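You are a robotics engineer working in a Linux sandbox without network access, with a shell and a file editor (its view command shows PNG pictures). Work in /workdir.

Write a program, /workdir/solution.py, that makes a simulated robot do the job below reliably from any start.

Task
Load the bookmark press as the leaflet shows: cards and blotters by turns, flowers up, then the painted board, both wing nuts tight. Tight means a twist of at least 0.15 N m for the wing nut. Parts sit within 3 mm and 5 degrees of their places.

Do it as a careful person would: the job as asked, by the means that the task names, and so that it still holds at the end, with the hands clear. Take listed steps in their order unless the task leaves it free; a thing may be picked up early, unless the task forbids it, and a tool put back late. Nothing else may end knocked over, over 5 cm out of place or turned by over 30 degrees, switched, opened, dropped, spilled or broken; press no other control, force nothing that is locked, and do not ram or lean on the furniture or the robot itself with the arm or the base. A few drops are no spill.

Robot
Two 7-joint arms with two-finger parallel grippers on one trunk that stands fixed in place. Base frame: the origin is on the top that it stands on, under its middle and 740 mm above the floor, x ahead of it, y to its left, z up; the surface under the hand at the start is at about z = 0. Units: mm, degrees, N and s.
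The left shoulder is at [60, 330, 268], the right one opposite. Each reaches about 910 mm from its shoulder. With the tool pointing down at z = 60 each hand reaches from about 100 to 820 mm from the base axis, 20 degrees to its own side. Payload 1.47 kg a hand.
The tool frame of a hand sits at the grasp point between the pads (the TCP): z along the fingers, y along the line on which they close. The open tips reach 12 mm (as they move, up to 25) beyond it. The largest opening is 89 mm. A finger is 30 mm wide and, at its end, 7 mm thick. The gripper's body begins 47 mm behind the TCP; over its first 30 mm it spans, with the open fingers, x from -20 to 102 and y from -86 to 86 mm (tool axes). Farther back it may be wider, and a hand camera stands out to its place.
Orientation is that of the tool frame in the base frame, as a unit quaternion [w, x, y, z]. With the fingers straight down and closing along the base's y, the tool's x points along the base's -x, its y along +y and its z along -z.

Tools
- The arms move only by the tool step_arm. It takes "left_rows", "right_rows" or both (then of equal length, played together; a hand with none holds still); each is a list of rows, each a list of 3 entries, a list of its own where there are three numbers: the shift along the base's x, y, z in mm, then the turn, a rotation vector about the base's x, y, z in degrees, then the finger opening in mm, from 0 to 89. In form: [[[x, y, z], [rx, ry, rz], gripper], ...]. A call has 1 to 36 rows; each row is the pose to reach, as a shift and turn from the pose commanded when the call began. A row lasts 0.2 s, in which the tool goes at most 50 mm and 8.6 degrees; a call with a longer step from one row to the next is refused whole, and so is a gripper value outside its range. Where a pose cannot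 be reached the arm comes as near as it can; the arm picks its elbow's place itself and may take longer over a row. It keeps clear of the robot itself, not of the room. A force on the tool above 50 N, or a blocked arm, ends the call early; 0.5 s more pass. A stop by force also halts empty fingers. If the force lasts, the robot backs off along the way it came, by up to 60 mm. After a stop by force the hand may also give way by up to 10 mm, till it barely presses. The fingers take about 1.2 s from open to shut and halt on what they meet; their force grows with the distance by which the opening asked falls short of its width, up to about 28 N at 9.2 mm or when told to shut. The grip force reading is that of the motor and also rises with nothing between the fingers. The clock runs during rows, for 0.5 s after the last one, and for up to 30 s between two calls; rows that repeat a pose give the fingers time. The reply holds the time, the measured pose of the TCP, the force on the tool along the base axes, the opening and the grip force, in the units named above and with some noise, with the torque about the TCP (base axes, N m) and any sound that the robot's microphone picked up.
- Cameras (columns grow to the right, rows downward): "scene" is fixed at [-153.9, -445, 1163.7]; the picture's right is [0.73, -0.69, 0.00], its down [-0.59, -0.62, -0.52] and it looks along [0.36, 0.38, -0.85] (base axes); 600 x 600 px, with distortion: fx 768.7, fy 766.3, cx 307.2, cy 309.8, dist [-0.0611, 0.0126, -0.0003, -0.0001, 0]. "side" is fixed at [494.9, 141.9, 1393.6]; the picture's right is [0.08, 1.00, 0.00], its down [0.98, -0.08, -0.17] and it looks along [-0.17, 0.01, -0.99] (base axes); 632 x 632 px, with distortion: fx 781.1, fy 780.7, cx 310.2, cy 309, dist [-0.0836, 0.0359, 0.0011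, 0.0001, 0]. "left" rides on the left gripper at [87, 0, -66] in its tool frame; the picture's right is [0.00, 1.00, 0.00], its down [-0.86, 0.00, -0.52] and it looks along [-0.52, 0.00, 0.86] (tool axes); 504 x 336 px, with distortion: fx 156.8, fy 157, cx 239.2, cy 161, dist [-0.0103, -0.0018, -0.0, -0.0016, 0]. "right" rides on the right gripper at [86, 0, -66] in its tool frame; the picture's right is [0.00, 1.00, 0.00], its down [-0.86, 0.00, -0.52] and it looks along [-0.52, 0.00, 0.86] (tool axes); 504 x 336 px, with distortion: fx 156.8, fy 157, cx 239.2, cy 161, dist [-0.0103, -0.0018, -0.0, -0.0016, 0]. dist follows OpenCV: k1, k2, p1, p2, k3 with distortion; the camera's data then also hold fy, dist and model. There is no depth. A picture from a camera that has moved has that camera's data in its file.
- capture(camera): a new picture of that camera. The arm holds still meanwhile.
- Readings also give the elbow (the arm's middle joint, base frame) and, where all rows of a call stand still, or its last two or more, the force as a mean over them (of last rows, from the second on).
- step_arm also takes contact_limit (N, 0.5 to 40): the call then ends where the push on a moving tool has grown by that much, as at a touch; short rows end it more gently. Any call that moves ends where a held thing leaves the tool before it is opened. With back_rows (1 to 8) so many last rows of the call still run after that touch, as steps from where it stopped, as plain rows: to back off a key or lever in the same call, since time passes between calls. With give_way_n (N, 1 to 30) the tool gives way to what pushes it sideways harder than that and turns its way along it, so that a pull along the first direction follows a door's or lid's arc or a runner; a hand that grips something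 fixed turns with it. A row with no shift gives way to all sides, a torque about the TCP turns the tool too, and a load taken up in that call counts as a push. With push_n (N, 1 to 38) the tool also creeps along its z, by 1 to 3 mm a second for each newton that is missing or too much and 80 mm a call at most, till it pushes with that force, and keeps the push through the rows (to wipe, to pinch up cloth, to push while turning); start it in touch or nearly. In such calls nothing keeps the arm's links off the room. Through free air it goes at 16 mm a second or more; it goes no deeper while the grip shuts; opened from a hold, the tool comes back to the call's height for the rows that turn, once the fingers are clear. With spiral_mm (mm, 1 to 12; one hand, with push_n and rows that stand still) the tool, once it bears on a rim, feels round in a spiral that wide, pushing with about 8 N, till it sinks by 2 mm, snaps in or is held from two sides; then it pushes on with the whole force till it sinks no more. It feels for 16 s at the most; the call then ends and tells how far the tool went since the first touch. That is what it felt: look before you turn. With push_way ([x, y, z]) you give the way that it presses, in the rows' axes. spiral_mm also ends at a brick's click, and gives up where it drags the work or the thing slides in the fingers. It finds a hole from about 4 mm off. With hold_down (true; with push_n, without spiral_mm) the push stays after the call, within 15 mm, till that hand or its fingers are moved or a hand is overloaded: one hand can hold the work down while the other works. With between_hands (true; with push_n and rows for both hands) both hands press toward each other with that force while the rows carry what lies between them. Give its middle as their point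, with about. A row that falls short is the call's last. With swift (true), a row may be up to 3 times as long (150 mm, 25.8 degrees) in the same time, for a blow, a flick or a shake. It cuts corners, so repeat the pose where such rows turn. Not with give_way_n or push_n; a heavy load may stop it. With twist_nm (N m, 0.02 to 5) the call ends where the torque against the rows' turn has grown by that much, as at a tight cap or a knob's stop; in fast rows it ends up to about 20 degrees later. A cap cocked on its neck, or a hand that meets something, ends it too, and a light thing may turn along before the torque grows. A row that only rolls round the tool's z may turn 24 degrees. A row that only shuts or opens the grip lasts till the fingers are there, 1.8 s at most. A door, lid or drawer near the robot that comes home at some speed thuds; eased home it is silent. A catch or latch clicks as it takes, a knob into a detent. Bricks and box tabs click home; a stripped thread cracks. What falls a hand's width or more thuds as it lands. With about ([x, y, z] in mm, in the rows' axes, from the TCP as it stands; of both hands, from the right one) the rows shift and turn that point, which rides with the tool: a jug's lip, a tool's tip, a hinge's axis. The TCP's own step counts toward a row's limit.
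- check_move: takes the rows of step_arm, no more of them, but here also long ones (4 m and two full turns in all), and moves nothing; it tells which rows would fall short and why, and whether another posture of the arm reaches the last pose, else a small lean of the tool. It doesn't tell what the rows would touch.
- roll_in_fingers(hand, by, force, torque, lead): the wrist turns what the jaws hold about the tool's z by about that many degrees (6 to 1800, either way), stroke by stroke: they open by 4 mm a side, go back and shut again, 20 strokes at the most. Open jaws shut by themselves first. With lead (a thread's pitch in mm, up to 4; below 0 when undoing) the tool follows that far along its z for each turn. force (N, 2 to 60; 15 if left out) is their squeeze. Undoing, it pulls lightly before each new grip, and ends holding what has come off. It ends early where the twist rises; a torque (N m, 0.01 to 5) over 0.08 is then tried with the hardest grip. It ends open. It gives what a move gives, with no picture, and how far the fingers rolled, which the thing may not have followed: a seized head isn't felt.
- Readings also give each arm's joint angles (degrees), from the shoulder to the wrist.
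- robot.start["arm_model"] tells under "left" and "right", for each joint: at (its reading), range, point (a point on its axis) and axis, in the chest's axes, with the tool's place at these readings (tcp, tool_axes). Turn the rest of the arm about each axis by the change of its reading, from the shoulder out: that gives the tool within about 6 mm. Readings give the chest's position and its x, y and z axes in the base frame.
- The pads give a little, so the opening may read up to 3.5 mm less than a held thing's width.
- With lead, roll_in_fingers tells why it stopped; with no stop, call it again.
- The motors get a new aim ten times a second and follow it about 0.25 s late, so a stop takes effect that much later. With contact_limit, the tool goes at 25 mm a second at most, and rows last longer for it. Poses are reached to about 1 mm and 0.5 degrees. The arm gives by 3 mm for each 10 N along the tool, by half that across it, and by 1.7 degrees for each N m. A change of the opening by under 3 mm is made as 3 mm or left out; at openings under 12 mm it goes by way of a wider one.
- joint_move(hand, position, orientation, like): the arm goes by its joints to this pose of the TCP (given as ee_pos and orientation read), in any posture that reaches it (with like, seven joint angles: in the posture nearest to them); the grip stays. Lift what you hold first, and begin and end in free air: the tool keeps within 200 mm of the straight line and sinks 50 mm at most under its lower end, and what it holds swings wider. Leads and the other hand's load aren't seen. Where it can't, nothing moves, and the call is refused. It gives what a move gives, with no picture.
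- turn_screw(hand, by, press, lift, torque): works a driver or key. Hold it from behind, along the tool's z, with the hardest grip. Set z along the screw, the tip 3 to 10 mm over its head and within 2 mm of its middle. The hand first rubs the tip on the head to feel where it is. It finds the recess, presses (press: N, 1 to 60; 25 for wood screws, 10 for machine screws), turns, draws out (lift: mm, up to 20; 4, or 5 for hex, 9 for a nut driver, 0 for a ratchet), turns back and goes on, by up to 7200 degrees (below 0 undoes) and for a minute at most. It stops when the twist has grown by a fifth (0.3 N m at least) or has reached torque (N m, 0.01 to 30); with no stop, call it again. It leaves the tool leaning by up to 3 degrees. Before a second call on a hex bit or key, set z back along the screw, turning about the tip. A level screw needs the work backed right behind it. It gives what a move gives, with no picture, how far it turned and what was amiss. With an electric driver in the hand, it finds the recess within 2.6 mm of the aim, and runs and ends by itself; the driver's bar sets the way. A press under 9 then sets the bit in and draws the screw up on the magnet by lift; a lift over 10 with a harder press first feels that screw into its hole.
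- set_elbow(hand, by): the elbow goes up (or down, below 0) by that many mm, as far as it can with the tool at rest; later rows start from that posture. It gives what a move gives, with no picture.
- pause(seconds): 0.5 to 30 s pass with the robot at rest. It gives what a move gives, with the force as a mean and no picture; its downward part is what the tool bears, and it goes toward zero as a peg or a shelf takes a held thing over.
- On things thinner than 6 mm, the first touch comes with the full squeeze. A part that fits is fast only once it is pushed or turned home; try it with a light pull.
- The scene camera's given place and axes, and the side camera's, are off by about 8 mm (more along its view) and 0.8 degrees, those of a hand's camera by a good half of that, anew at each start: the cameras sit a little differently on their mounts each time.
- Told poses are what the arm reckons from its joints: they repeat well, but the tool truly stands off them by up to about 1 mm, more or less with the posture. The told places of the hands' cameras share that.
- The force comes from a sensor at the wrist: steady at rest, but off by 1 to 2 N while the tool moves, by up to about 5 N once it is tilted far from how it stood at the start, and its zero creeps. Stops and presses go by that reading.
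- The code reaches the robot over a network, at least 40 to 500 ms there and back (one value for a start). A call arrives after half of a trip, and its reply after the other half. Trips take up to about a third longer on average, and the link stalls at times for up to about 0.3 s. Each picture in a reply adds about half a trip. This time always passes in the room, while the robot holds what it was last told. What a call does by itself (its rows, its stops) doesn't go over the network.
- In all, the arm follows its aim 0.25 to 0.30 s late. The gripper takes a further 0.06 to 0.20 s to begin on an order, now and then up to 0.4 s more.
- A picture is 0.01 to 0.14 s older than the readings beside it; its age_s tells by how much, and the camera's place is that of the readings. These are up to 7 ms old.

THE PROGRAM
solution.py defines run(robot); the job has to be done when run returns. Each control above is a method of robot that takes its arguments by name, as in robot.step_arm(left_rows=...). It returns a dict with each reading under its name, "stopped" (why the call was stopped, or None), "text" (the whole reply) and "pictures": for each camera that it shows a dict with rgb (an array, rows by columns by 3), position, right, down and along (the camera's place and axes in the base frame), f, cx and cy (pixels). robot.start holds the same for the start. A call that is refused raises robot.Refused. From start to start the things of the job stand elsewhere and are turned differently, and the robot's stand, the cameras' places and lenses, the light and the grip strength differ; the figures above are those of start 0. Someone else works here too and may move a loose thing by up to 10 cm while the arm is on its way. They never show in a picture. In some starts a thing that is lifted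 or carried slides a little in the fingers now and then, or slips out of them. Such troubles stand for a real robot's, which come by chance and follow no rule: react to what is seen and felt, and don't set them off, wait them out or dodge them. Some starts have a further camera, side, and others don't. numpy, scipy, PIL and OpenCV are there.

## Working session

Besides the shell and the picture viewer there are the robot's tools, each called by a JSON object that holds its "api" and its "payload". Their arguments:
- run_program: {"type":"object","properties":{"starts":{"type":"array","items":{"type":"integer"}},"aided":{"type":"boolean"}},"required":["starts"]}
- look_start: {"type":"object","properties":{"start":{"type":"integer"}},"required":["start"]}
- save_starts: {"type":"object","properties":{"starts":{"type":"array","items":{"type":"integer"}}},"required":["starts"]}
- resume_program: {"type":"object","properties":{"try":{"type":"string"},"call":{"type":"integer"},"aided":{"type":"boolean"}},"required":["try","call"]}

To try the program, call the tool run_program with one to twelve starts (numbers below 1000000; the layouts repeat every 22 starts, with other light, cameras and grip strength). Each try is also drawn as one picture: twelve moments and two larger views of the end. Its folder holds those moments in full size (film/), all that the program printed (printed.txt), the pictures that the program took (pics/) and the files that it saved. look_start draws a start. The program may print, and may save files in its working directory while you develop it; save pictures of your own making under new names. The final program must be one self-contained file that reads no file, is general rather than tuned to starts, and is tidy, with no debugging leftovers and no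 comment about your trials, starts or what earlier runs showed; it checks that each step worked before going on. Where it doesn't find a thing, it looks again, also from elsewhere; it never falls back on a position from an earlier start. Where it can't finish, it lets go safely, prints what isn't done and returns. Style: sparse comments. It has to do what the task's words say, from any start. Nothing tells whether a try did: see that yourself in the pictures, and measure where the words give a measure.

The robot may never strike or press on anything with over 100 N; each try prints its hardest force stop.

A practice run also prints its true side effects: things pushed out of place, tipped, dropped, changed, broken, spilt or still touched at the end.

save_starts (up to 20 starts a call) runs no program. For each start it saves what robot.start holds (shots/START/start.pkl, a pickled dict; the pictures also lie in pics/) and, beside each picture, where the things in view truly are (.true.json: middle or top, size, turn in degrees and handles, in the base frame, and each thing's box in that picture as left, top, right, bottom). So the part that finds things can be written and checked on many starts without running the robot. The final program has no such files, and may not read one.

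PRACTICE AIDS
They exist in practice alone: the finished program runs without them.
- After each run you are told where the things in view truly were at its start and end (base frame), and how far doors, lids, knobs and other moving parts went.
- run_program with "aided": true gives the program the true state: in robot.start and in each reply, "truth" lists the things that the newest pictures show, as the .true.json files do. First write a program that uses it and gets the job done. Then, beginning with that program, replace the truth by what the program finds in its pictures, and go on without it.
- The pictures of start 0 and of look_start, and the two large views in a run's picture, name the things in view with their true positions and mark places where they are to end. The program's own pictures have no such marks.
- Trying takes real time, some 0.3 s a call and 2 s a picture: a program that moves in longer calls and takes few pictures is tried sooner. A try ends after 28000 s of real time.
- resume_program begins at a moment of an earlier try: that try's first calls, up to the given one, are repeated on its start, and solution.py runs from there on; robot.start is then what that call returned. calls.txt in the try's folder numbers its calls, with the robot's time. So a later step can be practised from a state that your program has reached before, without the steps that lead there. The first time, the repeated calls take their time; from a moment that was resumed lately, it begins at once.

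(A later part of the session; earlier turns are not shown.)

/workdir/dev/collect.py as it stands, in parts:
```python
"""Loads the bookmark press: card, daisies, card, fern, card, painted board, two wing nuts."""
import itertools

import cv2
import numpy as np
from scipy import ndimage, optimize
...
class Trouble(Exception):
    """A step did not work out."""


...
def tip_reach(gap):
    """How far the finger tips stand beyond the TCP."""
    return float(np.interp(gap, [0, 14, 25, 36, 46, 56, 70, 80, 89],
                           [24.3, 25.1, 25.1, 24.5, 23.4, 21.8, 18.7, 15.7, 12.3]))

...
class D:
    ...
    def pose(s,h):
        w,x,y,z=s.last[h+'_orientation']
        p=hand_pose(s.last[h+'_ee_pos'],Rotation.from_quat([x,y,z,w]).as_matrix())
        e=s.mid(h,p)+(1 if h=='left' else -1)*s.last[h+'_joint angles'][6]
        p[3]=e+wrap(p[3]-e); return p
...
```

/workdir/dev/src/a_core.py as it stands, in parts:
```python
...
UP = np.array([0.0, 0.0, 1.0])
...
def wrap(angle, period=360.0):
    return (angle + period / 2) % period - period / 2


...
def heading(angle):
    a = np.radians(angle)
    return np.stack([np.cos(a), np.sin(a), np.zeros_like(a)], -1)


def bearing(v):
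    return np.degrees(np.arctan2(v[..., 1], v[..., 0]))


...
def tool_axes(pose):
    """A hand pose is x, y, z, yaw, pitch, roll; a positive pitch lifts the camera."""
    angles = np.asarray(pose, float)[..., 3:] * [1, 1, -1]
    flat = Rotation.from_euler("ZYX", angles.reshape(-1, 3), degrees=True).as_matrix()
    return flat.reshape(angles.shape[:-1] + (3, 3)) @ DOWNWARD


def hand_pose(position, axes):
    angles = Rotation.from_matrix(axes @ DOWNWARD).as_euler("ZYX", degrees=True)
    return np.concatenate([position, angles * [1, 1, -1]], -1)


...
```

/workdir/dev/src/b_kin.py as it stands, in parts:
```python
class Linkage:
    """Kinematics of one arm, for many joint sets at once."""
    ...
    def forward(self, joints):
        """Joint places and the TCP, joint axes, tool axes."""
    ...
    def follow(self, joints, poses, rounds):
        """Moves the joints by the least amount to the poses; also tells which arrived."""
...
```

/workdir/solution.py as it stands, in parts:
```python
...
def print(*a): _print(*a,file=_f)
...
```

View /workdir/dev/m0.png

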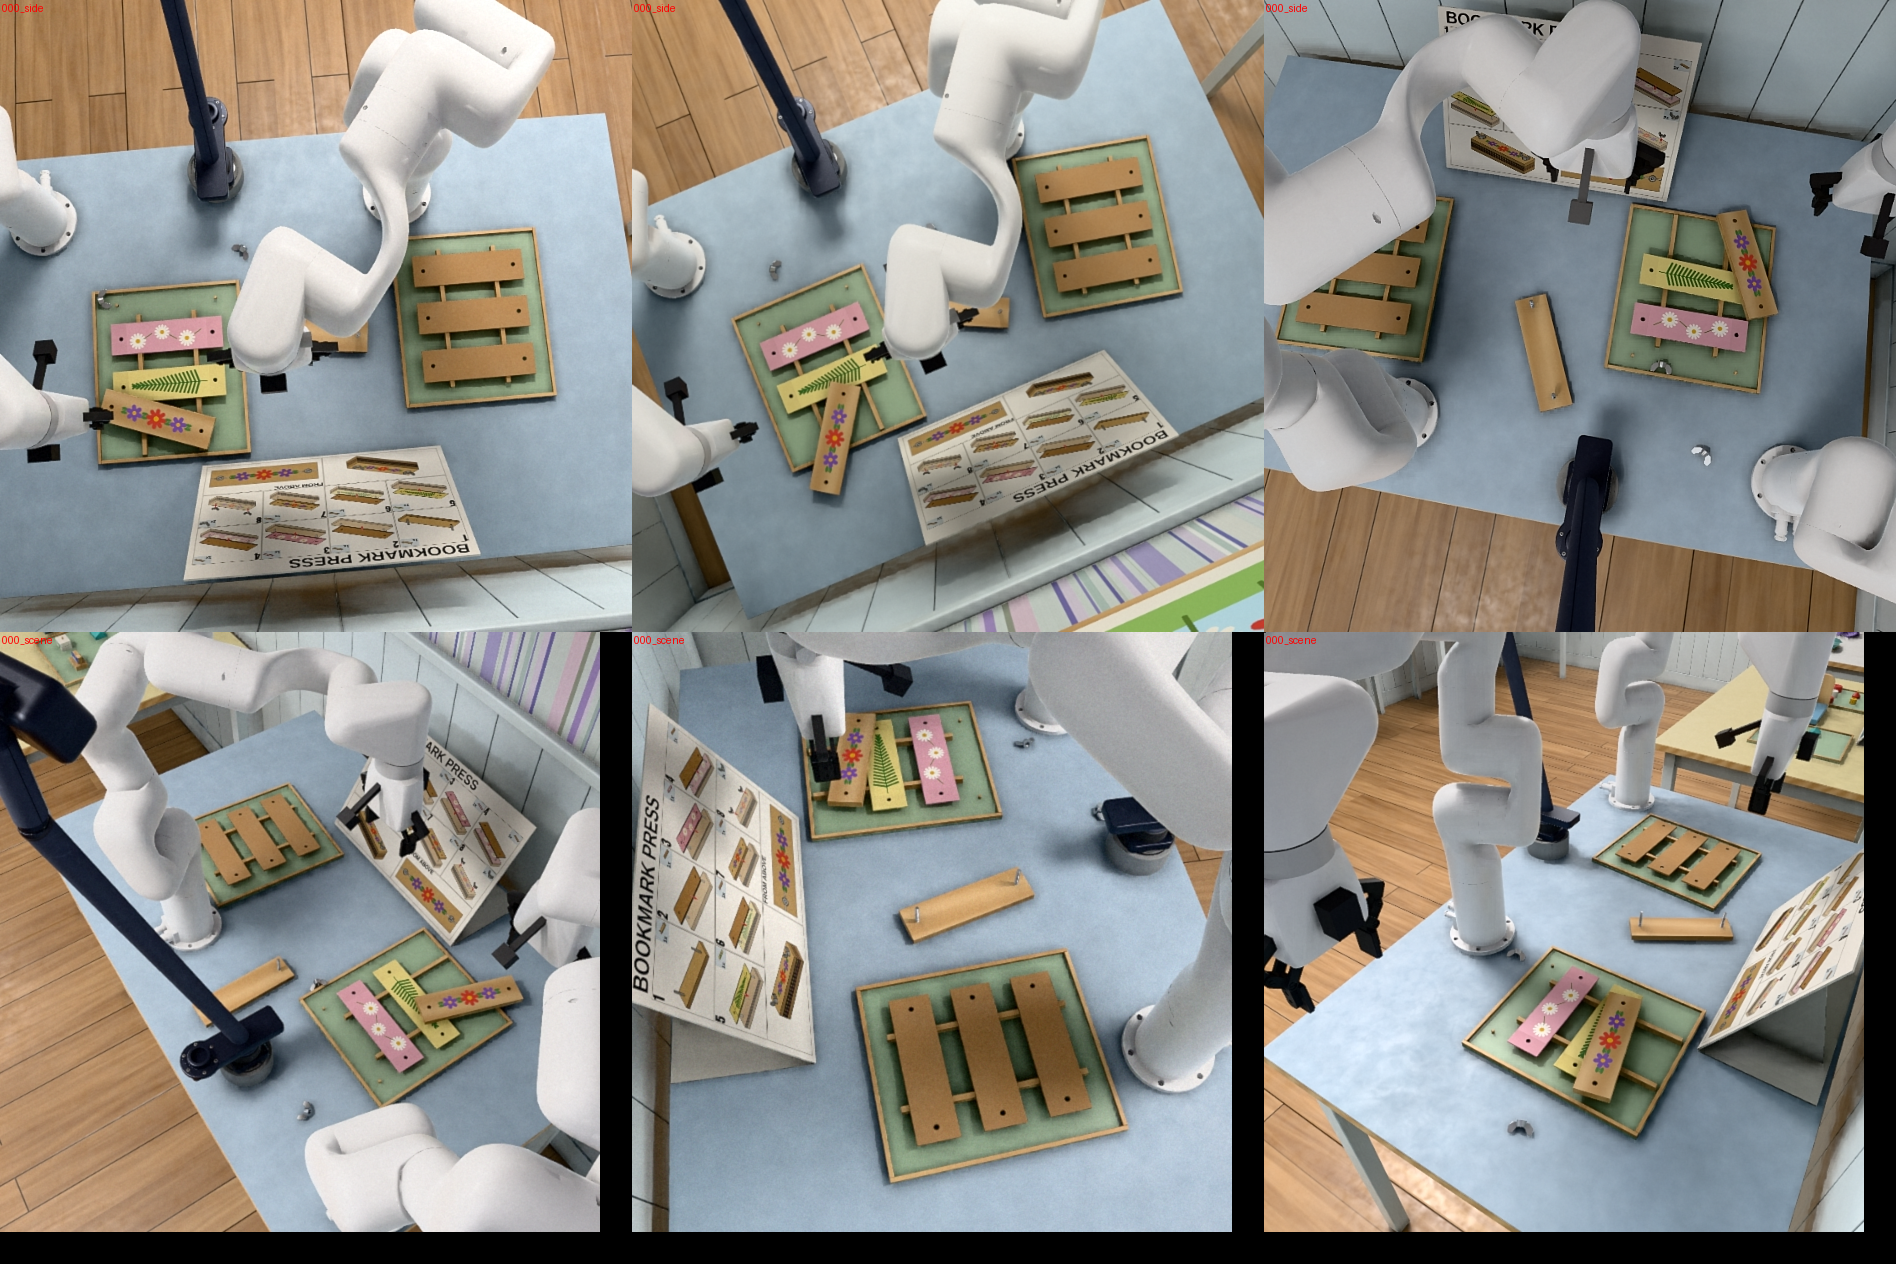

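```bash
cd /workdir && cat dev/src/a_core.py dev/src/b_kin.py > solution.py && cat >> solution.py <<'E'

import pickle,re
def run(robot):
    st=robot.start; rng=np.random.default_rng(int(st['left_ee_pos'][0]*100)); out=[]
    last=st
    for h,sg in(('left',1),('right',-1)):
        L=Linkage(st['arm_model'][h],np.array(st['chest position']))
        park=np.array([290,sg*490,250,180+sg*35,0,0.])
        q,_=L.follow(np.array([[-sg*35,-30,0,130,0,80,0.]]),park[None],20)
        x,y,z,w=Rotation.from_matrix(tool_axes(park)).as_quat()
        last=robot.joint_move(hand=h,position=list(park[:3]),orientation=[w,x,y,z],like=list(q[0]))
        print(h,q.round(),last[h+'_joint angles'],last['time_s'],last['stopped'],last[h+'_ee_pos'])
    for n in range(260):
        h,sg=(('left',1),('right',-1))[n%2]
        w,x,y,z=last[h+'_orientation']; R0=Rotation.from_quat([x,y,z,w]).as_matrix(); a=hand_pose(np.array(last[h+'_ee_pos']),R0)
        own=n%4<2
        c=np.array([60,sg*330,25.]) if own else np.array([0,0,25.])
        az=rng.uniform(-70,40)*sg if own else rng.uniform(-75,75)
        yaw=rng.uniform(0,360); pitch=rng.choice([-25,0,25,45,60]); g=float(rng.choice([20,46,80]))
        far,near=(240,60) if own else (200,40)
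        p0=c+heading(az)*far; p1=c+heading(az)*near
        mid=bearing(p0-[60,sg*330,0])+180; a[3]=180+wrap(a[3]-180); yaw=mid+wrap(yaw-mid)
        hub=np.array([340,p0[1],200,yaw,0,0])
        P=[(a+hub)/2,hub,np.r_[hub[:4],pitch,0]]+[np.r_[p0+(p1-p0)*k/30,yaw,pitch,0] for k in range(31)]
        rows=[[list(p[:3]-a[:3]),list(Rotation.from_matrix(tool_axes(p)@R0.T).as_rotvec(degrees=True)),g] for p in P]
        try: r=robot.check_move(**{h+'_rows':rows})
        except robot.Refused as e: print(e); continue
        out.append((h,own,np.array(P),g,r.get(h+' hand would fall short'),last[h+'_joint angles'],a))
    pickle.dump(out,open('log.pkl','wb'))
E
python - <<'E'
import pickle,numpy as np
exec(open('/workdir/solution.py').read())
st=pickle.load(open('/workdir/shots/0/start.pkl','rb'))
for h,sg in(('left',1),('right',-1)):
    L=Linkage(st['arm_model'][h],np.array(st['chest position']))
    park=np.array([290,sg*490,250,180+sg*35,0,0.])
    print(L.follow(np.array([[-sg*35,-30,0,130,0,80,0.]]),park[None],20))
for s in range(28):
    st=pickle.load(open(f'/workdir/shots/{s}/start.pkl','rb'))
    print(s,*[(np.round(st[h+'_ee_pos']).astype(int).tolist(),np.round(st[h+'_joint angles']).astype(int).tolist()) for h in('left','right')])
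E
```

```text
(array([[-3.49427476e+01, -3.94626224e+01,  1.02105968e-01,
         1.47258898e+02,  6.39791506e-02,  7.22085016e+01,
         1.11243074e-01]]), array([ True]))
(array([[  1.92994959, -45.77269632, -28.6035984 , 146.30901344,
        -20.6496859 ,  76.62836564,  21.09341667]]), array([ True]))
0 ([380, 95, 316], [44, -16, -6, 119, -2, 77, -142]) ([443, -216, 271], [97, -42, -62, 123, -37, 82, -132])
1 ([387, 57, 300], [35, -10, 4, 116, 1, 74, -141]) ([414, -298, 264], [68, -40, -50, 132, -30, 78, -147])
2 ([462, 28, 316], [28, 5, 10, 97, -1, 78, -142]) ([478, -412, 248], [-82, -22, 63, 122, 21, 69, 152])
3 ([373, 122, 298], [60, -22, -22, 125, -8, 75, -138]) ([412, -211, 313], [79, -34, -46, 123, -24, 83, -139])
4 ([511, 108, 243], [4, 6, 24, 108, -3, 67, -152]) ([414, -206, 291], [79, -33, -48, 125, -24, 79, -138])
5 ([377, 102, 301], [45, -17, -8, 123, -2, 75, -142]) ([398, -236, 313], [76, -39, -44, 126, -26, 85, -139])
6 ([434, 159, 248], [81, -20, -51, 126, -16, 68, -142]) ([398, -237, 294], [76, -40, -45, 129, -27, 83, -138])
7 ([432, 166, 251], [39, -13, -14, 127, -4, 66, -153]) ([373, -118, 343], [61, -21, -22, 118, -8, 82, -138])
8 ([420, 195, 307], [39, -19, -15, 123, -5, 76, -155]) ([424, -187, 312], [82, -29, -49, 120, -22, 81, -139])
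9 ([384, -75, 342], [48, 8, 3, 88, 0, 84, -128]) ([416, -439, 308], [-62, -27, 36, 124, 16, 79, 148])
10 ([386, 65, 341], [46, -12, -6, 111, -1, 81, -140]) ([449, -312, 241], [74, -37, -60, 129, -32, 74, -150])
11 ([387, 58, 321], [32, -11, 7, 113, 1, 78, -141]) ([394, -242, 337], [76, -40, -43, 122, -26, 89, -139])
12 ([378, 105, 328], [44, -18, -7, 118, -2, 79, -142]) ([457, -291, 259], [72, -30, -56, 126, -26, 73, -152])
13 ([390, -35, 280], [43, 3, 5, 105, 0, 72, -132]) ([369, -532, 348], [-57, -23, 19, 118, 7, 84, 140])
14 ([358, 158, 343], [62, -29, -24, 123, -11, 84, -138]) ([425, -182, 276], [82, -27, -50, 125, -21, 75, -139])
15 ([463, -6, 274], [28, 9, 13, 98, -2, 73, -139]) ([186, -710, 288], [-70, -15, -2, 123, 0, 72, 109])
16 ([463, 20, 260], [22, 6, 16, 104, -2, 70, -141]) ([411, -343, 314], [-55, -35, 40, 126, 22, 83, 157])
17 ([370, 128, 346], [61, -23, -22, 118, -9, 83, -138]) ([412, -211, 281], [79, -34, -48, 127, -25, 78, -138])
18 ([463, -7, 283], [25, 10, 17, 97, -3, 74, -138]) ([69, -730, 316], [-87, -15, -2, 118, 0, 77, 92])
19 ([388, 52, 322], [32, -10, 7, 112, 1, 78, -141]) ([371, -277, 315], [71, -48, -41, 130, -29, 90, -139])
20 ([462, -26, 281], [31, 12, 12, 94, -2, 74, -137]) ([333, -441, 349], [-53, -39, 20, 128, 13, 89, 143])
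21 ([413, 210, 305], [38, -22, -16, 125, -6, 76, -156]) ([348, -178, 346], [62, -33, -25, 124, -13, 86, -138])
22 ([457, 76, 277], [27, -1, 6, 110, 0, 71, -147]) ([351, -173, 348], [62, -32, -25, 124, -13, 86, -138])
23 ([380, 96, 334], [43, -16, -6, 116, -2, 80, -142]) ([382, -260, 304], [73, -45, -43, 130, -29, 86, -139])
24 ([463, 2, 278], [28, 8, 12, 99, -2, 73, -140]) ([381, -263, 292], [72, -46, -43, 132, -29, 85, -139])
25 ([433, 164, 243], [39, -13, -14, 128, -3, 65, -153]) ([402, -231, 292], [77, -38, -46, 128, -27, 82, -138])
26 ([386, 68, 330], [40, -12, -1, 113, 0, 79, -141]) ([433, -321, 241], [72, -41, -58, 132, -35, 76, -148])
27 ([382, 83, 310], [48, -14, -9, 118, -2, 76, -141]) ([479, -366, 297], [-60, -18, 49, 117, 14, 75, 163])
```

```bash
cd /workdir && sed -i 's/\[\[-sg\*35,-30/[[-35,-30/' solution.py
```

```text
(no output)
```

{"api": "run_program", "payload": {"starts": [0,5,15,20], "aided": true}}

```text
start 0: the program ran to its end; ended at 77 s after 262 calls; force stops 0; side effects: none; picture: runs/016_start0/film.png
truly, at the start (base frame, mm): press base middle [313.0, 151.0, 25.0], turned -97.0 degrees; corrugated card middle [217.0, 442.0, 20.0], turned -90.0 degrees; daisy blotter middle [294.0, -108.0, 19.0], turned -90.0 degrees; corrugated card middle [303.0, 442.0, 20.0], turned -90.0 degrees; fern blotter middle [380.0, -108.0, 20.0], turned -90.0 degrees; corrugated card middle [389.0, 442.0, 20.0], turned -90.0 degrees; painted board middle [440.0, -132.0, 25.0], turned 71.0 degrees; wing nut middle [147.0, 35.0, 5.0], turned 45.0 degrees; wing nut middle [217.0, -220.0, 12.0], turned -166.0 degrees; blotter tray middle [356.0, -108.0, 9.0], turned -90.0 degrees; bookmark press leaflet middle [624.0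, 150.0, 133.0], turned -90.0 degrees
truly, at the end (base frame, mm): press base middle [313.0, 151.0, 25.0], turned -97.0 degrees; corrugated card middle [217.0, 442.0, 20.0], turned -90.0 degrees; daisy blotter middle [294.0, -108.0, 19.0], turned -90.0 degrees; corrugated card middle [303.0, 442.0, 20.0], turned -90.0 degrees; fern blotter middle [380.0, -108.0, 20.0], turned -90.0 degrees; corrugated card middle [389.0, 442.0, 20.0], turned -90.0 degrees; painted board middle [440.0, -132.0, 25.0], turned 71.0 degrees; wing nut middle [147.0, 35.0, 5.0], turned 45.0 degrees; wing nut middle [217.0, -220.0, 12.0], turned -166.0 degrees; card tray middle [303.0, 442.0, 9.0], turned -90.0 degrees
left [[-35. -39.   0. 147.   0.  72.   0.]] [-34.6, -39.5, -0.3, 147.3, -0.1, 72.2, 0.2] 3.7 None [289.5, 490.4, 250.0]
right [[-35. -39.   0. 147.   0.  72.   0.]] [-35.1, -39.5, 0.1, 147.3, 0.2, 72.3, 0.0] 7.3 None [289.6, -489.6, 249.4]

start 5: the program ran to its end; ended at 48 s after 262 calls; force stops 0; side effects: none; picture: runs/016_start5/film.png
truly, at the start (base frame, mm): press base middle [72.0, 130.0, 25.0], turned 1.0 degrees; corrugated card middle [210.0, 468.0, 20.0], turned -95.0 degrees; daisy blotter middle [243.0, -80.0, 19.0], turned -90.0 degrees; corrugated card middle [296.0, 461.0, 20.0], turned -95.0 degrees; fern blotter middle [329.0, -80.0, 19.0], turned -90.0 degrees; corrugated card middle [381.0, 454.0, 20.0], turned -95.0 degrees; painted board middle [416.0, -134.0, 25.0], turned 162.0 degrees; wing nut middle [200.0, 61.0, 9.0], turned -16.0 degrees; wing nut middle [37.0, -142.0, 5.0], turned -144.0 degrees; bookmark press leaflet middle [574.0, 200.0, 133.0], turned -90.0 degrees; blotter tray middle [305.0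, -80.0, 9.0], turned -90.0 degrees
truly, at the end (base frame, mm): press base middle [72.0, 130.0, 25.0], turned 1.0 degrees; corrugated card middle [210.0, 468.0, 20.0], turned -95.0 degrees; daisy blotter middle [243.0, -80.0, 19.0], turned -90.0 degrees; corrugated card middle [296.0, 461.0, 20.0], turned -95.0 degrees; fern blotter middle [329.0, -80.0, 19.0], turned -90.0 degrees; corrugated card middle [381.0, 454.0, 20.0], turned -95.0 degrees; painted board middle [416.0, -134.0, 25.0], turned 162.0 degrees; wing nut middle [200.0, 61.0, 9.0], turned -16.0 degrees; wing nut middle [37.0, -142.0, 5.0], turned -144.0 degrees; card tray middle [296.0, 461.0, 9.0], turned -95.0 degrees; bookmark press leaflet middle [574.0, 200.0, 133.0], turned -90.0 degrees
left [[-35. -39.   0. 147.   0.  72.   0.]] [-34.2, -39.3, -0.5, 147.2, -0.3, 72.3, 0.5] 3.6 None [289.4, 489.7, 249.2]
right [[-35. -39.   0. 147.   0.  72.   0.]] [-35.0, -39.7, 0.2, 147.4, 0.0, 72.1, 0.2] 7.2 None [289.3, -489.9, 249.5]

start 15: the program ran to its end; ended at 28 s after 262 calls; force stops 0; side effects: none; picture: runs/016_start15/film.png
truly, at the start (base frame, mm): press base middle [388.0, -115.0, 25.0], turned -149.0 degrees; corrugated card middle [196.0, 136.0, 20.0], turned -95.0 degrees; daisy blotter middle [293.0, -430.0, 19.0], turned -90.0 degrees; corrugated card middle [282.0, 128.0, 20.0], turned -95.0 degrees; fern blotter middle [379.0, -430.0, 19.0], turned -90.0 degrees; corrugated card middle [368.0, 120.0, 20.0], turned -95.0 degrees; painted board middle [406.0, -452.0, 26.0], turned 102.0 degrees; wing nut middle [153.0, -346.0, 5.0], turned 10.0 degrees; wing nut middle [363.0, -635.0, 5.0], turned 23.0 degrees; bookmark press leaflet middle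 [625.0, -166.0, 133.0], turned -91.0 degrees; card tray middle [282.0, 128.0, 9.0], turned -95.0 degrees; blotter tray middle [355.0, -430.0, 9.0], turned -90.0 degrees
truly, at the end (base frame, mm): press base middle [388.0, -115.0, 25.0], turned -149.0 degrees; corrugated card middle [196.0, 136.0, 20.0], turned -95.0 degrees; daisy blotter middle [293.0, -430.0, 19.0], turned -90.0 degrees; corrugated card middle [282.0, 128.0, 20.0], turned -95.0 degrees; fern blotter middle [379.0, -430.0, 19.0], turned -90.0 degrees; corrugated card middle [368.0, 120.0, 20.0], turned -95.0 degrees; painted board middle [406.0, -452.0, 26.0], turned 102.0 degrees; wing nut middle [153.0, -346.0, 5.0], turned 10.0 degrees; wing nut middle [363.0, -635.0, 5.0], turned 23.0 degrees; blotter tray middle [355.0, -430.0, 9.0], turned -90.0 degrees; card tray middle [282.0, 128.0, 9.0], turned -95.0 degrees
left [[-35. -39.   0. 147.   0.  72.   0.]] [-34.3, -39.6, -0.5, 147.3, -0.3, 72.2, 0.4] 3.5 None [289.7, 490.0, 250.3]
right [[-35. -39.   0. 147.   0.  72.   0.]] [-35.0, -39.5, 0.4, 147.3, 0.0, 72.2, 0.1] 6.5 None [290.1, -489.5, 250.2]

start 20: the program ran to its end; ended at 23 s after 262 calls; force stops 0; side effects: none; picture: runs/016_start20/film.png
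truly, at the start (base frame, mm): press base middle [289.0, 62.0, 25.0], turned 15.0 degrees; corrugated card middle [223.0, 298.0, 20.0], turned -87.0 degrees; daisy blotter middle [293.0, -230.0, 19.0], turned -90.0 degrees; corrugated card middle [309.0, 302.0, 20.0], turned -87.0 degrees; fern blotter middle [379.0, -230.0, 19.0], turned -90.0 degrees; corrugated card middle [395.0, 305.0, 20.0], turned -87.0 degrees; painted board middle [427.0, -243.0, 26.0], turned 77.0 degrees; wing nut middle [35.0, -84.0, 5.0], turned -103.0 degrees; wing nut middle [123.0, -255.0, 5.0], turned 8.0 degrees; bookmark press leaflet middle [627.0, 62.0, 133.0], turned -91.0 degrees; blotter tray middle [355.0, -230.0, 9.0], turned -90.0 degrees
truly, at the end (base frame, mm): press base middle [289.0, 62.0, 25.0], turned 15.0 degrees; corrugated card middle [223.0, 298.0, 20.0], turned -87.0 degrees; daisy blotter middle [293.0, -230.0, 19.0], turned -90.0 degrees; corrugated card middle [309.0, 302.0, 20.0], turned -87.0 degrees; fern blotter middle [379.0, -230.0, 19.0], turned -90.0 degrees; corrugated card middle [395.0, 305.0, 20.0], turned -87.0 degrees; painted board middle [427.0, -243.0, 26.0], turned 77.0 degrees; wing nut middle [35.0, -84.0, 5.0], turned -103.0 degrees; wing nut middle [123.0, -255.0, 5.0], turned 8.0 degrees; card tray middle [309.0, 302.0, 9.0], turned -87.0 degrees; blotter tray middle [355.0, -230.0, 9.0], turned -90.0 degrees
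left [[-35. -39.   0. 147.   0.  72.   0.]] [-34.3, -39.6, -0.5, 147.4, -0.2, 72.2, 0.5] 3.5 None [289.8, 489.5, 249.6]
right [[-35. -39.   0. 147.   0.  72.   0.]] [-35.0, -39.4, 0.1, 147.2, 0.2, 72.3, 0.1] 7.1 None [290.0, -489.8, 250.0]
```

```bash
cd /workdir && cat > dev/t_self.py <<'E'
import pickle,glob,re,collections
exec(open('dev/src/a_core.py').read()); exec(open('dev/src/b_kin.py').read())
D=[e for f in glob.glob('runs/016_*/log.pkl') for e in pickle.load(open(f,'rb'))]
C=collections.Counter(re.sub(r'-?[\d.]+(, )?','',(e[4] or 'ok').split(':',1)[-1].split(';')[0]) for e in D)
for k,v in C.most_common(12): print(v,k)
print([e[4] for e in D if e[4]][:3])
st=pickle.load(open('shots/0/start.pkl','rb'))
L={h:Linkage(st['arm_model'][h],np.array(st['chest position'])) for h in('left','right')}
R=[]
for h,own,P,g,txt,q,a in D:
    row=int(re.search(r'\d+',txt).group()) if txt else 35
    if row<5: continue
    why=(txt or ':ok').split(':',1)[-1].split(';')[0][:40]
    p=P[row-2]; sg=1 if h=='left' else -1
    c=np.array([60,sg*330]) if own else np.zeros(2)
    q=np.array([q]); 
    for u,v in zip([a]+list(P[:4]),list(P[:4])+[p]):
        for t in np.linspace(0,1,8)[1:]: q,_=L[h].follow(q,(u+(v-u)*t)[None],2)
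    R.append((own,int(p[4]),int(abs(wrap(p[3]+180-bearing(c-p[:2])))),int(g),int(np.linalg.norm(p[:2]-c)),why,q[0].round().astype(int).tolist(),h,p))
pickle.dump(R,open('dev/self.pkl','wb'))
for own in(True,False):
  for pitch in(-25,0,25,45,60):
    print('own' if own else 'post',pitch,' '.join(f"{r[2]}/{r[3]}:{r[4]}{'j'+re.search(r'[0-9]',r[5]).group() if 'joint' in r[5] else ''}" for r in sorted([r for r in R if r[0]==own and r[1]==pitch],key=lambda r:r[2])[::3]))
E
python dev/t_self.py
```

```text
841  the arm would meet the robot's body
146  joint  at its end ( is at the shoulder)
50  the arm would meet the other arm
3  the arm is stretched
["row 12, 13, 14, 15, 16, 17, 18, 19, 20, 21, 22, 23, 24, 25, 26, 27, 28, 29, 30, 31, 32, 33, 34 (row 12: the arm would meet the robot's body; short by 5.0 mm and 0.0 degrees; no clear posture reaches the last pose from here)", "row 23, 24, 25, 26, 27, 28, 29, 30, 31, 32, 33, 34 (row 23: the arm would meet the robot's body; short by 7.0 mm and 0.0 degrees; no clear posture reaches the last pose from here)", "row 24, 25, 26, 27, 28, 29, 30, 31, 32, 33, 34 (row 24: the arm would meet the robot's body; short by 7.0 mm and 0.0 degrees; no clear posture reaches the last pose from here)"]
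own -25 37/46:210j4 43/46:222j4 47/20:222j4 56/46:216 68/46:185 92/46:162 95/80:156 102/20:144 107/80:138 112/46:132 115/20:132j4 123/46:126 128/20:125 130/46:125 138/80:108 139/20:120 146/80:113 152/20:113 153/80:90 158/20:108 162/20:84 167/20:96 170/46:95 178/46:84
own 0 0/80:210 7/46:203 10/20:234 13/20:222 24/20:198j4 26/46:197j4 34/20:180 38/46:180 43/20:197 49/20:173j4 58/80:180 61/46:179 72/46:180 74/46:173j4 82/46:179 97/46:180 102/80:180 104/20:174j4 106/46:180 111/80:180 115/20:180 120/46:180 124/46:180 126/46:180 128/46:174j4 130/46:174j4 137/46:180 142/20:180 147/80:180 154/20:180 163/46:174j4 168/80:173j4 171/20:174j4 175/20:180 179/46:173j4
own 25 0/20:156 6/80:156 11/80:162 17/80:162 23/20:162 28/20:132 32/46:168 37/80:191 45/46:126 48/20:107j4 54/80:126 56/20:132 61/80:215 63/80:132 65/46:132 70/20:144 73/20:132 80/80:150 87/20:168 97/46:174 105/80:173 110/20:186 115/46:198 116/46:198 119/80:198j4 124/20:209 127/20:216j4 134/20:222j4 140/46:180 143/46:221 146/46:215
own 45 2/46:96 8/20:90 14/80:95 20/80:102 22/20:108 25/80:108 30/20:107 35/80:107 41/80:119 48/80:125 57/46:132 61/80:138 70/46:137 74/20:137 80/20:144 94/46:161 96/46:162 98/46:155 101/80:174 108/20:180 119/80:180 123/80:192 129/80:204 133/20:216
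own 60 0/80:84 3/46:89 4/20:89 10/20:84 17/80:84 20/20:107 24/46:108 34/46:108 37/20:120 39/20:119 43/80:125 47/46:132 51/46:132 54/80:131 63/46:138 70/20:132 90/46:144 91/46:155 102/46:167 104/46:168 109/20:180 116/46:186 122/20:192 125/46:186
post -25 3/80:173 27/46:146 29/20:136 46/20:109 63/80:125 83/80:120 86/20:114 88/20:114 98/20:114 103/46:109 115/46:104 117/80:103 120/46:103 133/46:93 137/80:93 142/46:88 146/80:82 149/46:77 157/46:72 166/46:61 170/46:56 174/46:50
post 0 18/46:119 28/20:88 36/20:168j7 52/20:98 59/80:104 73/80:109 84/46:120 88/46:120 96/80:120 102/80:114 117/20:104 123/46:103 127/46:98 130/80:98 135/46:93 144/20:82 165/20:72 169/20:71 173/80:72
post 25 12/80:141 27/20:77 36/20:82 38/46:141 50/20:98 60/80:104 66/20:109 76/20:109 80/46:114 87/46:114 99/20:120 107/46:125 114/80:125 117/80:125 126/46:114 139/80:103 146/46:119 150/20:104 155/20:141 157/80:120 162/80:119 168/80:141 172/20:136 178/20:136
post 45 19/20:88 39/20:93 48/80:98 58/20:104 75/20:157 94/80:178 96/80:119 102/80:125 103/20:125 109/46:130 138/20:119 140/20:125 146/80:146 157/46:162 164/20:152 169/20:194
post 60 2/20:50 22/46:136 28/80:152 40/46:93 54/46:104 62/80:109 69/46:109 75/20:109 83/46:114 96/46:120 114/20:146 120/20:152 125/46:146 136/20:141 140/80:141 143/46:168 147/80:168 150/46:184 155/20:168 159/46:184 162/80:194
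```

```bash
cd /workdir && cat > dev/t_self2.py <<'E'
import pickle
exec(open('dev/src/a_core.py').read()); exec(open('dev/src/b_kin.py').read())
R=pickle.load(open('dev/self.pkl','rb'))
print('j4',sorted(r[6][3] for r in R if 'joint 4' in r[5])[::8], 'j7',sorted(abs(r[6][6]) for r in R if 'joint 7' in r[5])[::3])
print('body j4',sorted(r[6][3] for r in R if 'body' in r[5] and r[0])[::20])
R=[r for r in R if 'body' in r[5] and r[6][3]<172]
st=pickle.load(open('shots/0/start.pkl','rb'))
L={h:Linkage(st['arm_model'][h],np.array(st['chest position'])) for h in('left','right')}
F=[L[r[7]].forward(np.array([r[6]],float)) for r in R]
P=np.vstack([f[0] for f in F]);A=np.vstack([f[1] for f in F]);pose=np.array([r[8] for r in R]);T=tool_axes(pose)
own=np.array([r[0] for r in R])
def seg(p,a,b):
    d=b-a;t=np.clip(((p-a)*d).sum(-1)/(d*d).sum(-1),0,1);return np.linalg.norm(p-a-t[...,None]*d,axis=-1)
x0=np.array([45,-5,20, 65,-55,22, -90,45, 87,-72,22, 50,60, 35,140,0,-100,25, 50,268,60.])
def cl(x):
    S=np.array([[0,x[0],x[1],x[2]],[0,-x[0],x[1],x[2]],[0,x[3],x[4],x[5]],[0,-x[3],x[4],x[5]],[0,0,x[6],x[7]],[x[8],0,x[9],x[10]],[0,0,-170,45],[0,0,-247,x[11]]])
    W=pose[:,None,:3]+np.einsum('nij,kj->nki',T,S[:,:3]);W=np.concatenate([W,P[:,4:5]],1);r=np.r_[S[:,3],x[12]]
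    sh=P[:,:1]
    d=np.stack([seg(W,np.zeros(3),UP*x[14])-x[13],seg(W,np.array([x[15],0,140]),np.array([x[16],0,400]))-x[17],seg(W,sh*[1,1,0],sh*[1,1,0]+UP*x[19])-x[18],np.linalg.norm(W-sh,axis=-1)-x[20]],-1)-r[:,None]
    return d.reshape(len(d),-1)
s=optimize.least_squares(lambda x:np.r_[cl(x).min(1)-3,(x-x0)/8],x0,loss='cauchy',f_scale=3)
print(s.x.round());d=cl(s.x);e=d.min(1)
print(np.percentile(e,[1,5,25,50,75,90,95]).round())
import collections;print(collections.Counter((int(k//4),int(k%4)) for k in d.argmin(1)))
for i in np.argsort(-e)[:60:3]: print(round(e[i]),R[i][:5],R[i][6],R[i][7],P[i,4].round(),(pose[i,:3]-247*T[i,:,2]).round())
E
python dev/t_self2.py
```

```text
j4 [176, 181, 183, 185, 187, 188, 188, 188] j7 [57, 189]
body j4 [140, 151, 155, 163, 165, 167, 170, 175, 177, 179, 180, 181, 182, 183, 185, 186, 187, 188]
[  47.    1.   46.   75.  -71.   24.  -90.   50.  132. -128.   41.   46.
   20.   19.  143.  -72.   -5.   13.   48.  268.   60.]
[-15.  -4.   1.   3.   6.  15.  23.]
Counter({(0, 0): 74, (1, 0): 64, (0, 2): 56, (3, 0): 38, (1, 2): 37, (2, 0): 31, (6, 0): 25, (5, 2): 22, (7, 1): 19, (5, 0): 12, (8, 1): 11, (4, 0): 8, (3, 2): 7, (7, 0): 5, (2, 2): 4})
82 (True, 25, 61, 80, 215) [53, -8, 0, 165, 27, 43, -156] left [190. 157. 281.] [248. 120. 249.]
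70 (False, 60, 28, 80, 152) [37, 7, -5, 171, 91, 60, -177] right [ 211. -236.  213.] [ 235. -266.  149.]
58 (True, 25, 39, 80, 192) [36, -10, -27, 166, 10, 45, -160] left [269. 297. 280.] [338. 295. 249.]
43 (False, 60, 144, 20, 194) [58, 47, 50, 122, -93, 93, 156] right [-32.  79. 208.] [-72. 102. 149.]
35 (False, 25, 12, 80, 141) [54, 25, 22, 122, 5, 56, -151] left [177. -76. 278.] [ 198. -143.  249.]
27 (False, 45, 45, 46, 120) [56, 6, 0, 156, 46, 56, -162] right [ 207. -112.  252.] [257. -91. 200.]
25 (True, 60, 112, 46, 186) [37, 26, -67, 166, 69, 84, -186] left [229. 446. 213.] [219. 485. 149.]
23 (True, 60, 100, 20, 168) [24, 17, -48, 162, 54, 74, -183] right [ 263. -428.  214.] [ 268. -464.  149.]
23 (True, 60, 104, 46, 173) [-5, -60, 118, 167, 34, 53, 113] right [  48. -147.  173.] [ 96. -94. 149.]
21 (False, -25, 29, 20, 130) [34, 3, 53, 154, -15, 49, -9] left [ 75.  58. 279.] [ 64. -13. 249.]
19 (True, 60, 102, 46, 167) [40, -24, -116, 168, 23, 50, -157] left [122. 512. 209.] [133. 559. 149.]
19 (False, 45, 19, 20, 88) [52, 26, 17, 127, 23, 66, -155] right [211.  41. 246.] [243.  91. 200.]
17 (True, 60, 104, 46, 168) [27, -26, -114, 169, 20, 49, -154] right [  88. -514.  208.] [  95. -564.  148.]
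16 (True, 25, 23, 20, 162) [62, -13, -6, 170, 7, 47, -170] left [166. 172. 280.] [212. 118. 249.]
15 (False, 60, 114, 20, 146) [73, 23, -4, 140, 21, 77, -175] right [180. -15. 213.] [203.  19. 149.]
14 (False, 60, 120, 20, 152) [37, 10, 41, 169, 195, 59, -188] right [  95. -145.  215.] [  67. -176.  149.]
12 (False, 60, 133, 20, 152) [69, 45, 48, 122, -90, 92, 157] left [-96. -59. 212.] [-135.  -78.  149.]
12 (False, 45, 100, 46, 125) [2, 50, 71, 151, 31, -6, -109] right [134. -56. 217.] [195. -17. 200.]
10 (False, 0, 28, 20, 88) [45, -9, 47, 166, 18, 22, -47] right [  54. -118.  270.] [ 76. -44. 272.]
9 (True, 60, 91, 20, 150) [-6, -60, 115, 163, 33, 62, 118] right [  44. -122.  179.] [ 97. -75. 149.]
```

```bash
cd /workdir && cp -r dev/src dev/src_old && cat > dev/src/a_core.py <<'E'
"""Loads the bookmark press: card, daisies, card, fern, card, painted board, two wing nuts.

A pose is x, y, z, yaw, pitch, roll. A sheet's frame sits on its top face, a nut's under its hub.
A hand's frame sits at the TCP with z up the wrist and the camera on the side of -x.
"""
import cv2
import numpy as np
from scipy import ndimage, optimize
from scipy.spatial.transform import Rotation

ORDER = ("card", "daisy", "card", "fern", "card", "board")
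THICKNESS = {"base": 14.0, "card": 4.0, "daisy": 2.5, "fern": 2.5, "board": 10.0}
HALF_LENGTH, HALF_WIDTH = 100.0, 28.0
HOLE_X, HOLE_RADIUS = 82.0, 3.9
BOLT_TOP, BOLT_RADIUS = 51.0, 3.0
RAIL_TOP, RIM_TOP, TRAY_FLOOR = 18.0, 12.0, 6.0
PAD_HALF = 15.5
LENS = np.array([-87.0, 0.0, 66.0])
UP = np.array([0.0, 0.0, 1.0])
DOWNWARD = np.diag([-1.0, 1.0, -1.0])


class Trouble(Exception):
    """A step did not work out."""


# ---------------------------------------------------------------- geometry

def wrap(angle, period=360.0):
    return (angle + period / 2) % period - period / 2


def length(v):
    return np.linalg.norm(v, axis=-1)


def unit(v):
    return v / np.maximum(length(v)[..., None], 1e-9)


def heading(angle):
    a = np.radians(angle)
    return np.stack([np.cos(a), np.sin(a), np.zeros_like(a)], -1)


def bearing(v):
    return np.degrees(np.arctan2(v[..., 1], v[..., 0]))


def grid(*axes):
    return np.stack(np.meshgrid(*axes, indexing="ij"), -1).reshape(-1, len(axes)).astype(float)


def offset(x=0.0, y=0.0, z=0.0, yaw=0.0, pitch=0.0, roll=0.0):
    return np.stack(np.broadcast_arrays(x, y, z, yaw, pitch, roll), -1).astype(float)


def axes_of(pose):
    angles = np.moveaxis(np.radians(pose[..., 3:]), -1, 0)
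    (ca, cb, cc), (sa, sb, sc) = np.cos(angles), np.sin(angles)
    return np.stack([ca * cb, ca * sb * sc - sa * cc, ca * sb * cc + sa * sc,
                     sa * cb, sa * sb * sc + ca * cc, sa * sb * cc - ca * sc,
                     -sb, cb * sc, cb * cc], -1).reshape(pose.shape[:-1] + (3, 3))


def pose_of(position, axes):
    angles = [np.arctan2(axes[..., 1, 0], axes[..., 0, 0]), -np.arcsin(np.clip(axes[..., 2, 0], -1, 1)),
              np.arctan2(axes[..., 2, 1], axes[..., 2, 2])]
    return np.concatenate([position, np.degrees(np.stack(angles, -1))], -1)


def to_world(pose, points):
    return np.asarray(points, float) @ axes_of(pose).swapaxes(-1, -2) + pose[..., None, :3]


def to_local(pose, points):
    return (points - pose[..., None, :3]) @ axes_of(pose)


def compose(pose, inner):
    return pose_of(to_world(pose, inner[..., None, :3])[..., 0, :], axes_of(pose) @ axes_of(inner))


def relative(pose, other):
    return pose_of(to_local(pose, other[..., None, :3])[..., 0, :], axes_of(pose).swapaxes(-1, -2) @ axes_of(other))


def segment_distance(points, a, b):
    share = np.clip(((points - a) * (b - a)).sum(-1) / np.maximum(((b - a) ** 2).sum(-1), 1e-9), 0, 1)
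    return length(points - a - share[..., None] * (b - a))


def sheet_distance(pose, points):
    """How far points lie outside a sheet's outline."""
    return (np.abs(to_local(pose, points)[..., :2]) - [HALF_LENGTH, HALF_WIDTH]).max(-1)


def tip_reach(gap):
    """How far the finger tips stand beyond the TCP."""
    return np.interp(gap, [0, 14, 25, 36, 46, 56, 70, 80, 89], [24.3, 25.1, 25.1, 24.5, 23.4, 21.8, 18.7, 15.7, 12.3])
E
rm dev/src/b_kin.py
cat > dev/src/b_shot.py <<'E'


# ---------------------------------------------------------------- pictures

TABLE, GREY, TRAY, WOOD, PINK, YELLOW, LEAF, PETAL, DARK = range(9)
# log(red / green) and log(blue / green), once the picture is balanced on the table's colour
HUES = ((TABLE, -0.12, 0.13), (TABLE, -0.25, 0.2), (GREY, 0.0, 0.01), (GREY, 0.03, -0.07), (TRAY, -0.13, -0.1),
        (TRAY, -0.12, -0.25), (WOOD, 0.15, -0.22), (WOOD, 0.2, -0.38), (WOOD, 0.3, -0.6), (WOOD, 0.4, -0.9),
        (PINK, 0.22, 0.1), (PINK, 0.38, 0.1), (YELLOW, 0.03, -0.4), (YELLOW, 0.05, -0.65), (LEAF, -0.3, -0.6),
        (PETAL, 0.75, -0.3), (PETAL, 0.2, 0.45))


def hues_of(rgb):
    soft = cv2.GaussianBlur(rgb.astype(np.float32), (0, 0), 0.8) + 4
    return np.log(soft[..., ::2] / soft[..., 1:2])


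def colour_gains(pictures):
    """Channel gains that give the table top, the commonest bluish thing, its usual colour."""
    hues = np.vstack([hues_of(p["rgb"])[:180:2, 130:370:2].reshape(-1, 2) for p in pictures])
    blueness = hues[:, 1] - hues[:, 0]
    table = np.median(hues[blueness > np.percentile(blueness, 65)], 0)
    for _ in range(4):
        table = np.median(hues[length(hues - table) < 0.06], 0)
    red, blue = np.exp(HUES[0][1:] - table)
    return np.float32([red, 1, blue])


def hidden_by_hand(points, gap, holding):
    """Which points of the hand's frame the fingers or a held sheet hide from the camera."""
    ray = points - LENS
    share = (-PAD_HALF - LENS[0]) / np.maximum(ray[..., :1], 1e-6)
    _, y, z = np.moveaxis(LENS + share * ray, -1, 0)
    hidden = (share[..., 0] < 1) & (z > -tip_reach(gap) - 10) & ((1.45 * np.abs(y) > gap / 2 - 7) | (z > 30))
    if holding:
        hidden |= np.abs(ray[..., 1]) < -0.45 * ray[..., 2]
    return hidden


class Shot:
    """A picture of a hand camera. The mount is the camera's own shift and turn from its told place."""

    def __init__(self, picture, gains, mount, hand, gap, holding, pillars):
        self.rgb = picture["rgb"].astype(np.float32) * gains
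        self.told_place = np.array(picture["position"], float)
        self.told_axes = Rotation.from_matrix(np.array([picture[k] for k in ("right", "down", "along")]).T).as_matrix()
        self.focus = np.array([picture["f"], picture.get("fy", picture["f"])])
        self.centre = np.array([picture["cx"], picture["cy"]])
        self.dist = picture.get("dist", np.zeros(5))
        self.mount, self.hand, self.gap, self.holding, self.pillars = mount, hand, gap, holding, pillars
        self.hues = hues_of(self.rgb)
        known = np.float32(HUES)
        self.labels = known[length(self.hues[:, :, None] - known[:, 1:]).argmin(-1), 0].astype(np.uint8)
        self.labels[cv2.blur(self.rgb, (3, 3)).max(-1) < 48] = DARK

    @property
    def place(self):
        return self.told_place + self.told_axes @ self.mount[:3]

    def project(self, points, mount=None):
        seen = to_local(self.mount if mount is None else mount, (points - self.told_place) @ self.told_axes)
        x, y = np.moveaxis(np.clip(seen[..., :2] / np.maximum(seen[..., 2:], 1e-3), -2, 2), -1, 0)
        k1, k2, p1, p2, _ = self.dist
        r = x * x + y * y
        gain = 1 + k1 * r + k2 * r * r
        return np.stack([x * gain + 2 * p1 * x * y + p2 * (r + 2 * x * x),
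                         y * gain + p1 * (r + 2 * y * y) + 2 * p2 * x * y], -1) * self.focus + self.centre

    def sees(self, points):
        pixels = self.project(points)
        seen = ((pixels > 4) & (pixels < np.array(self.labels.shape[::-1]) - 5)).all(-1)
        seen &= unit(points - self.place) @ self.told_axes[:, 2] > 0.47
        for pillar in self.pillars:
            seen &= segment_distance(pillar[:2], self.place[:2], points[..., :2]) > 60
        return seen & ~hidden_by_hand(to_local(self.hand, points), self.gap, self.holding)

    def read(self, image, points):
        return sample(image, self.project(points))

    def share(self, labels):
        return cv2.GaussianBlur(np.isin(self.labels, labels).astype(np.float32), (0, 0), 0.7)


def sample(image, pixels):
    where = np.ascontiguousarray(pixels, np.float32).reshape(len(pixels), -1, 2)
    way = cv2.INTER_NEAREST if image.dtype == np.uint8 else cv2.INTER_LINEAR
    values = cv2.remap(image, where, None, way, borderMode=cv2.BORDER_REPLICATE)
    return values.reshape(pixels.shape[:-1] + image.shape[2:])


def cells(low, high, step, z=0.0):
    xs, ys = np.arange(low[0], high[0], step), np.arange(low[1], high[1], step)
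    return grid(xs, ys, [z]).reshape(len(xs), len(ys), 3)


def mosaic(shots, points):
    """The share of each label at each point; steep, near views count most."""
    votes = np.zeros(points.shape[:-1] + (DARK + 1,), np.float32)
    for shot in shots:
        weight = shot.sees(points) * (300 / length(points - shot.place)) ** 6
        votes += weight[..., None] * (shot.read(shot.labels, points)[..., None] == np.arange(DARK + 1))
    return votes / (votes.sum(-1, keepdims=True) + 1e-3)
E
cat > dev/data.py <<'E'
import pickle,glob,sys,time
for f in sorted(glob.glob('/workdir/dev/src/*.py')): exec(compile(open(f).read(),f,'exec'))
PIL=np.array([[0,0,0],[60,330,0],[60,-330,0.]])
PAL=np.uint8([[90,140,220],[200,200,200],[120,200,120],[200,140,60],[255,150,200],[240,240,80],[0,100,0],[255,0,0],[0,0,0]])
KIND={'press base':'base','corrugated card':'card','daisy blotter':'daisy','fern blotter':'fern','painted board':'board'}
ST=[0,2,3,5,7,8,10,11,13,15,18,20]
def load(s):
    D=pickle.load(open(f'/workdir/runs/013_start{s}/log.pkl','rb'))
    for h in('left','right'):
        g=colour_gains([e['pic'] for e in D['log'] if e['cam']==h and e['tag']=='survey'][:2]); m=np.zeros(6)
        for e in D['log']:
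            if e['cam']==h: e['shot']=Shot(e['pic'],g,m,e['pose']*[1,1,1,1,1,-1],e['gap'],False,PIL)
    return D
def save(name,im): cv2.imwrite(name,np.clip(im,0,255).astype(np.uint8)[...,::-1])
def tile(ims,n):
    ims=list(ims); ims+=[ims[0]*0]*(-len(ims)%n)
    return np.vstack([np.hstack(ims[i:i+n]) for i in range(0,len(ims),n)])
np.set_printoptions(suppress=True,precision=2,linewidth=200)
E
cat > dev/t_map.py <<'E'
exec(open('dev/data.py').read())
ims=[]
for s in ST:
    D=load(s); sh=[e['shot'] for e in D['log'] if e['tag']=='survey']
    t=time.time();m=mosaic(sh,cells((-80,-760),(760,760),4,10));
    ims.append((m@PAL)[::-1,::-1])
print(time.time()-t)
save('dev/m0.png',cv2.resize(tile(ims,3),None,fx=1.6,fy=1.6))
E
python dev/t_map.py
```

```text
0.22159600257873535
```

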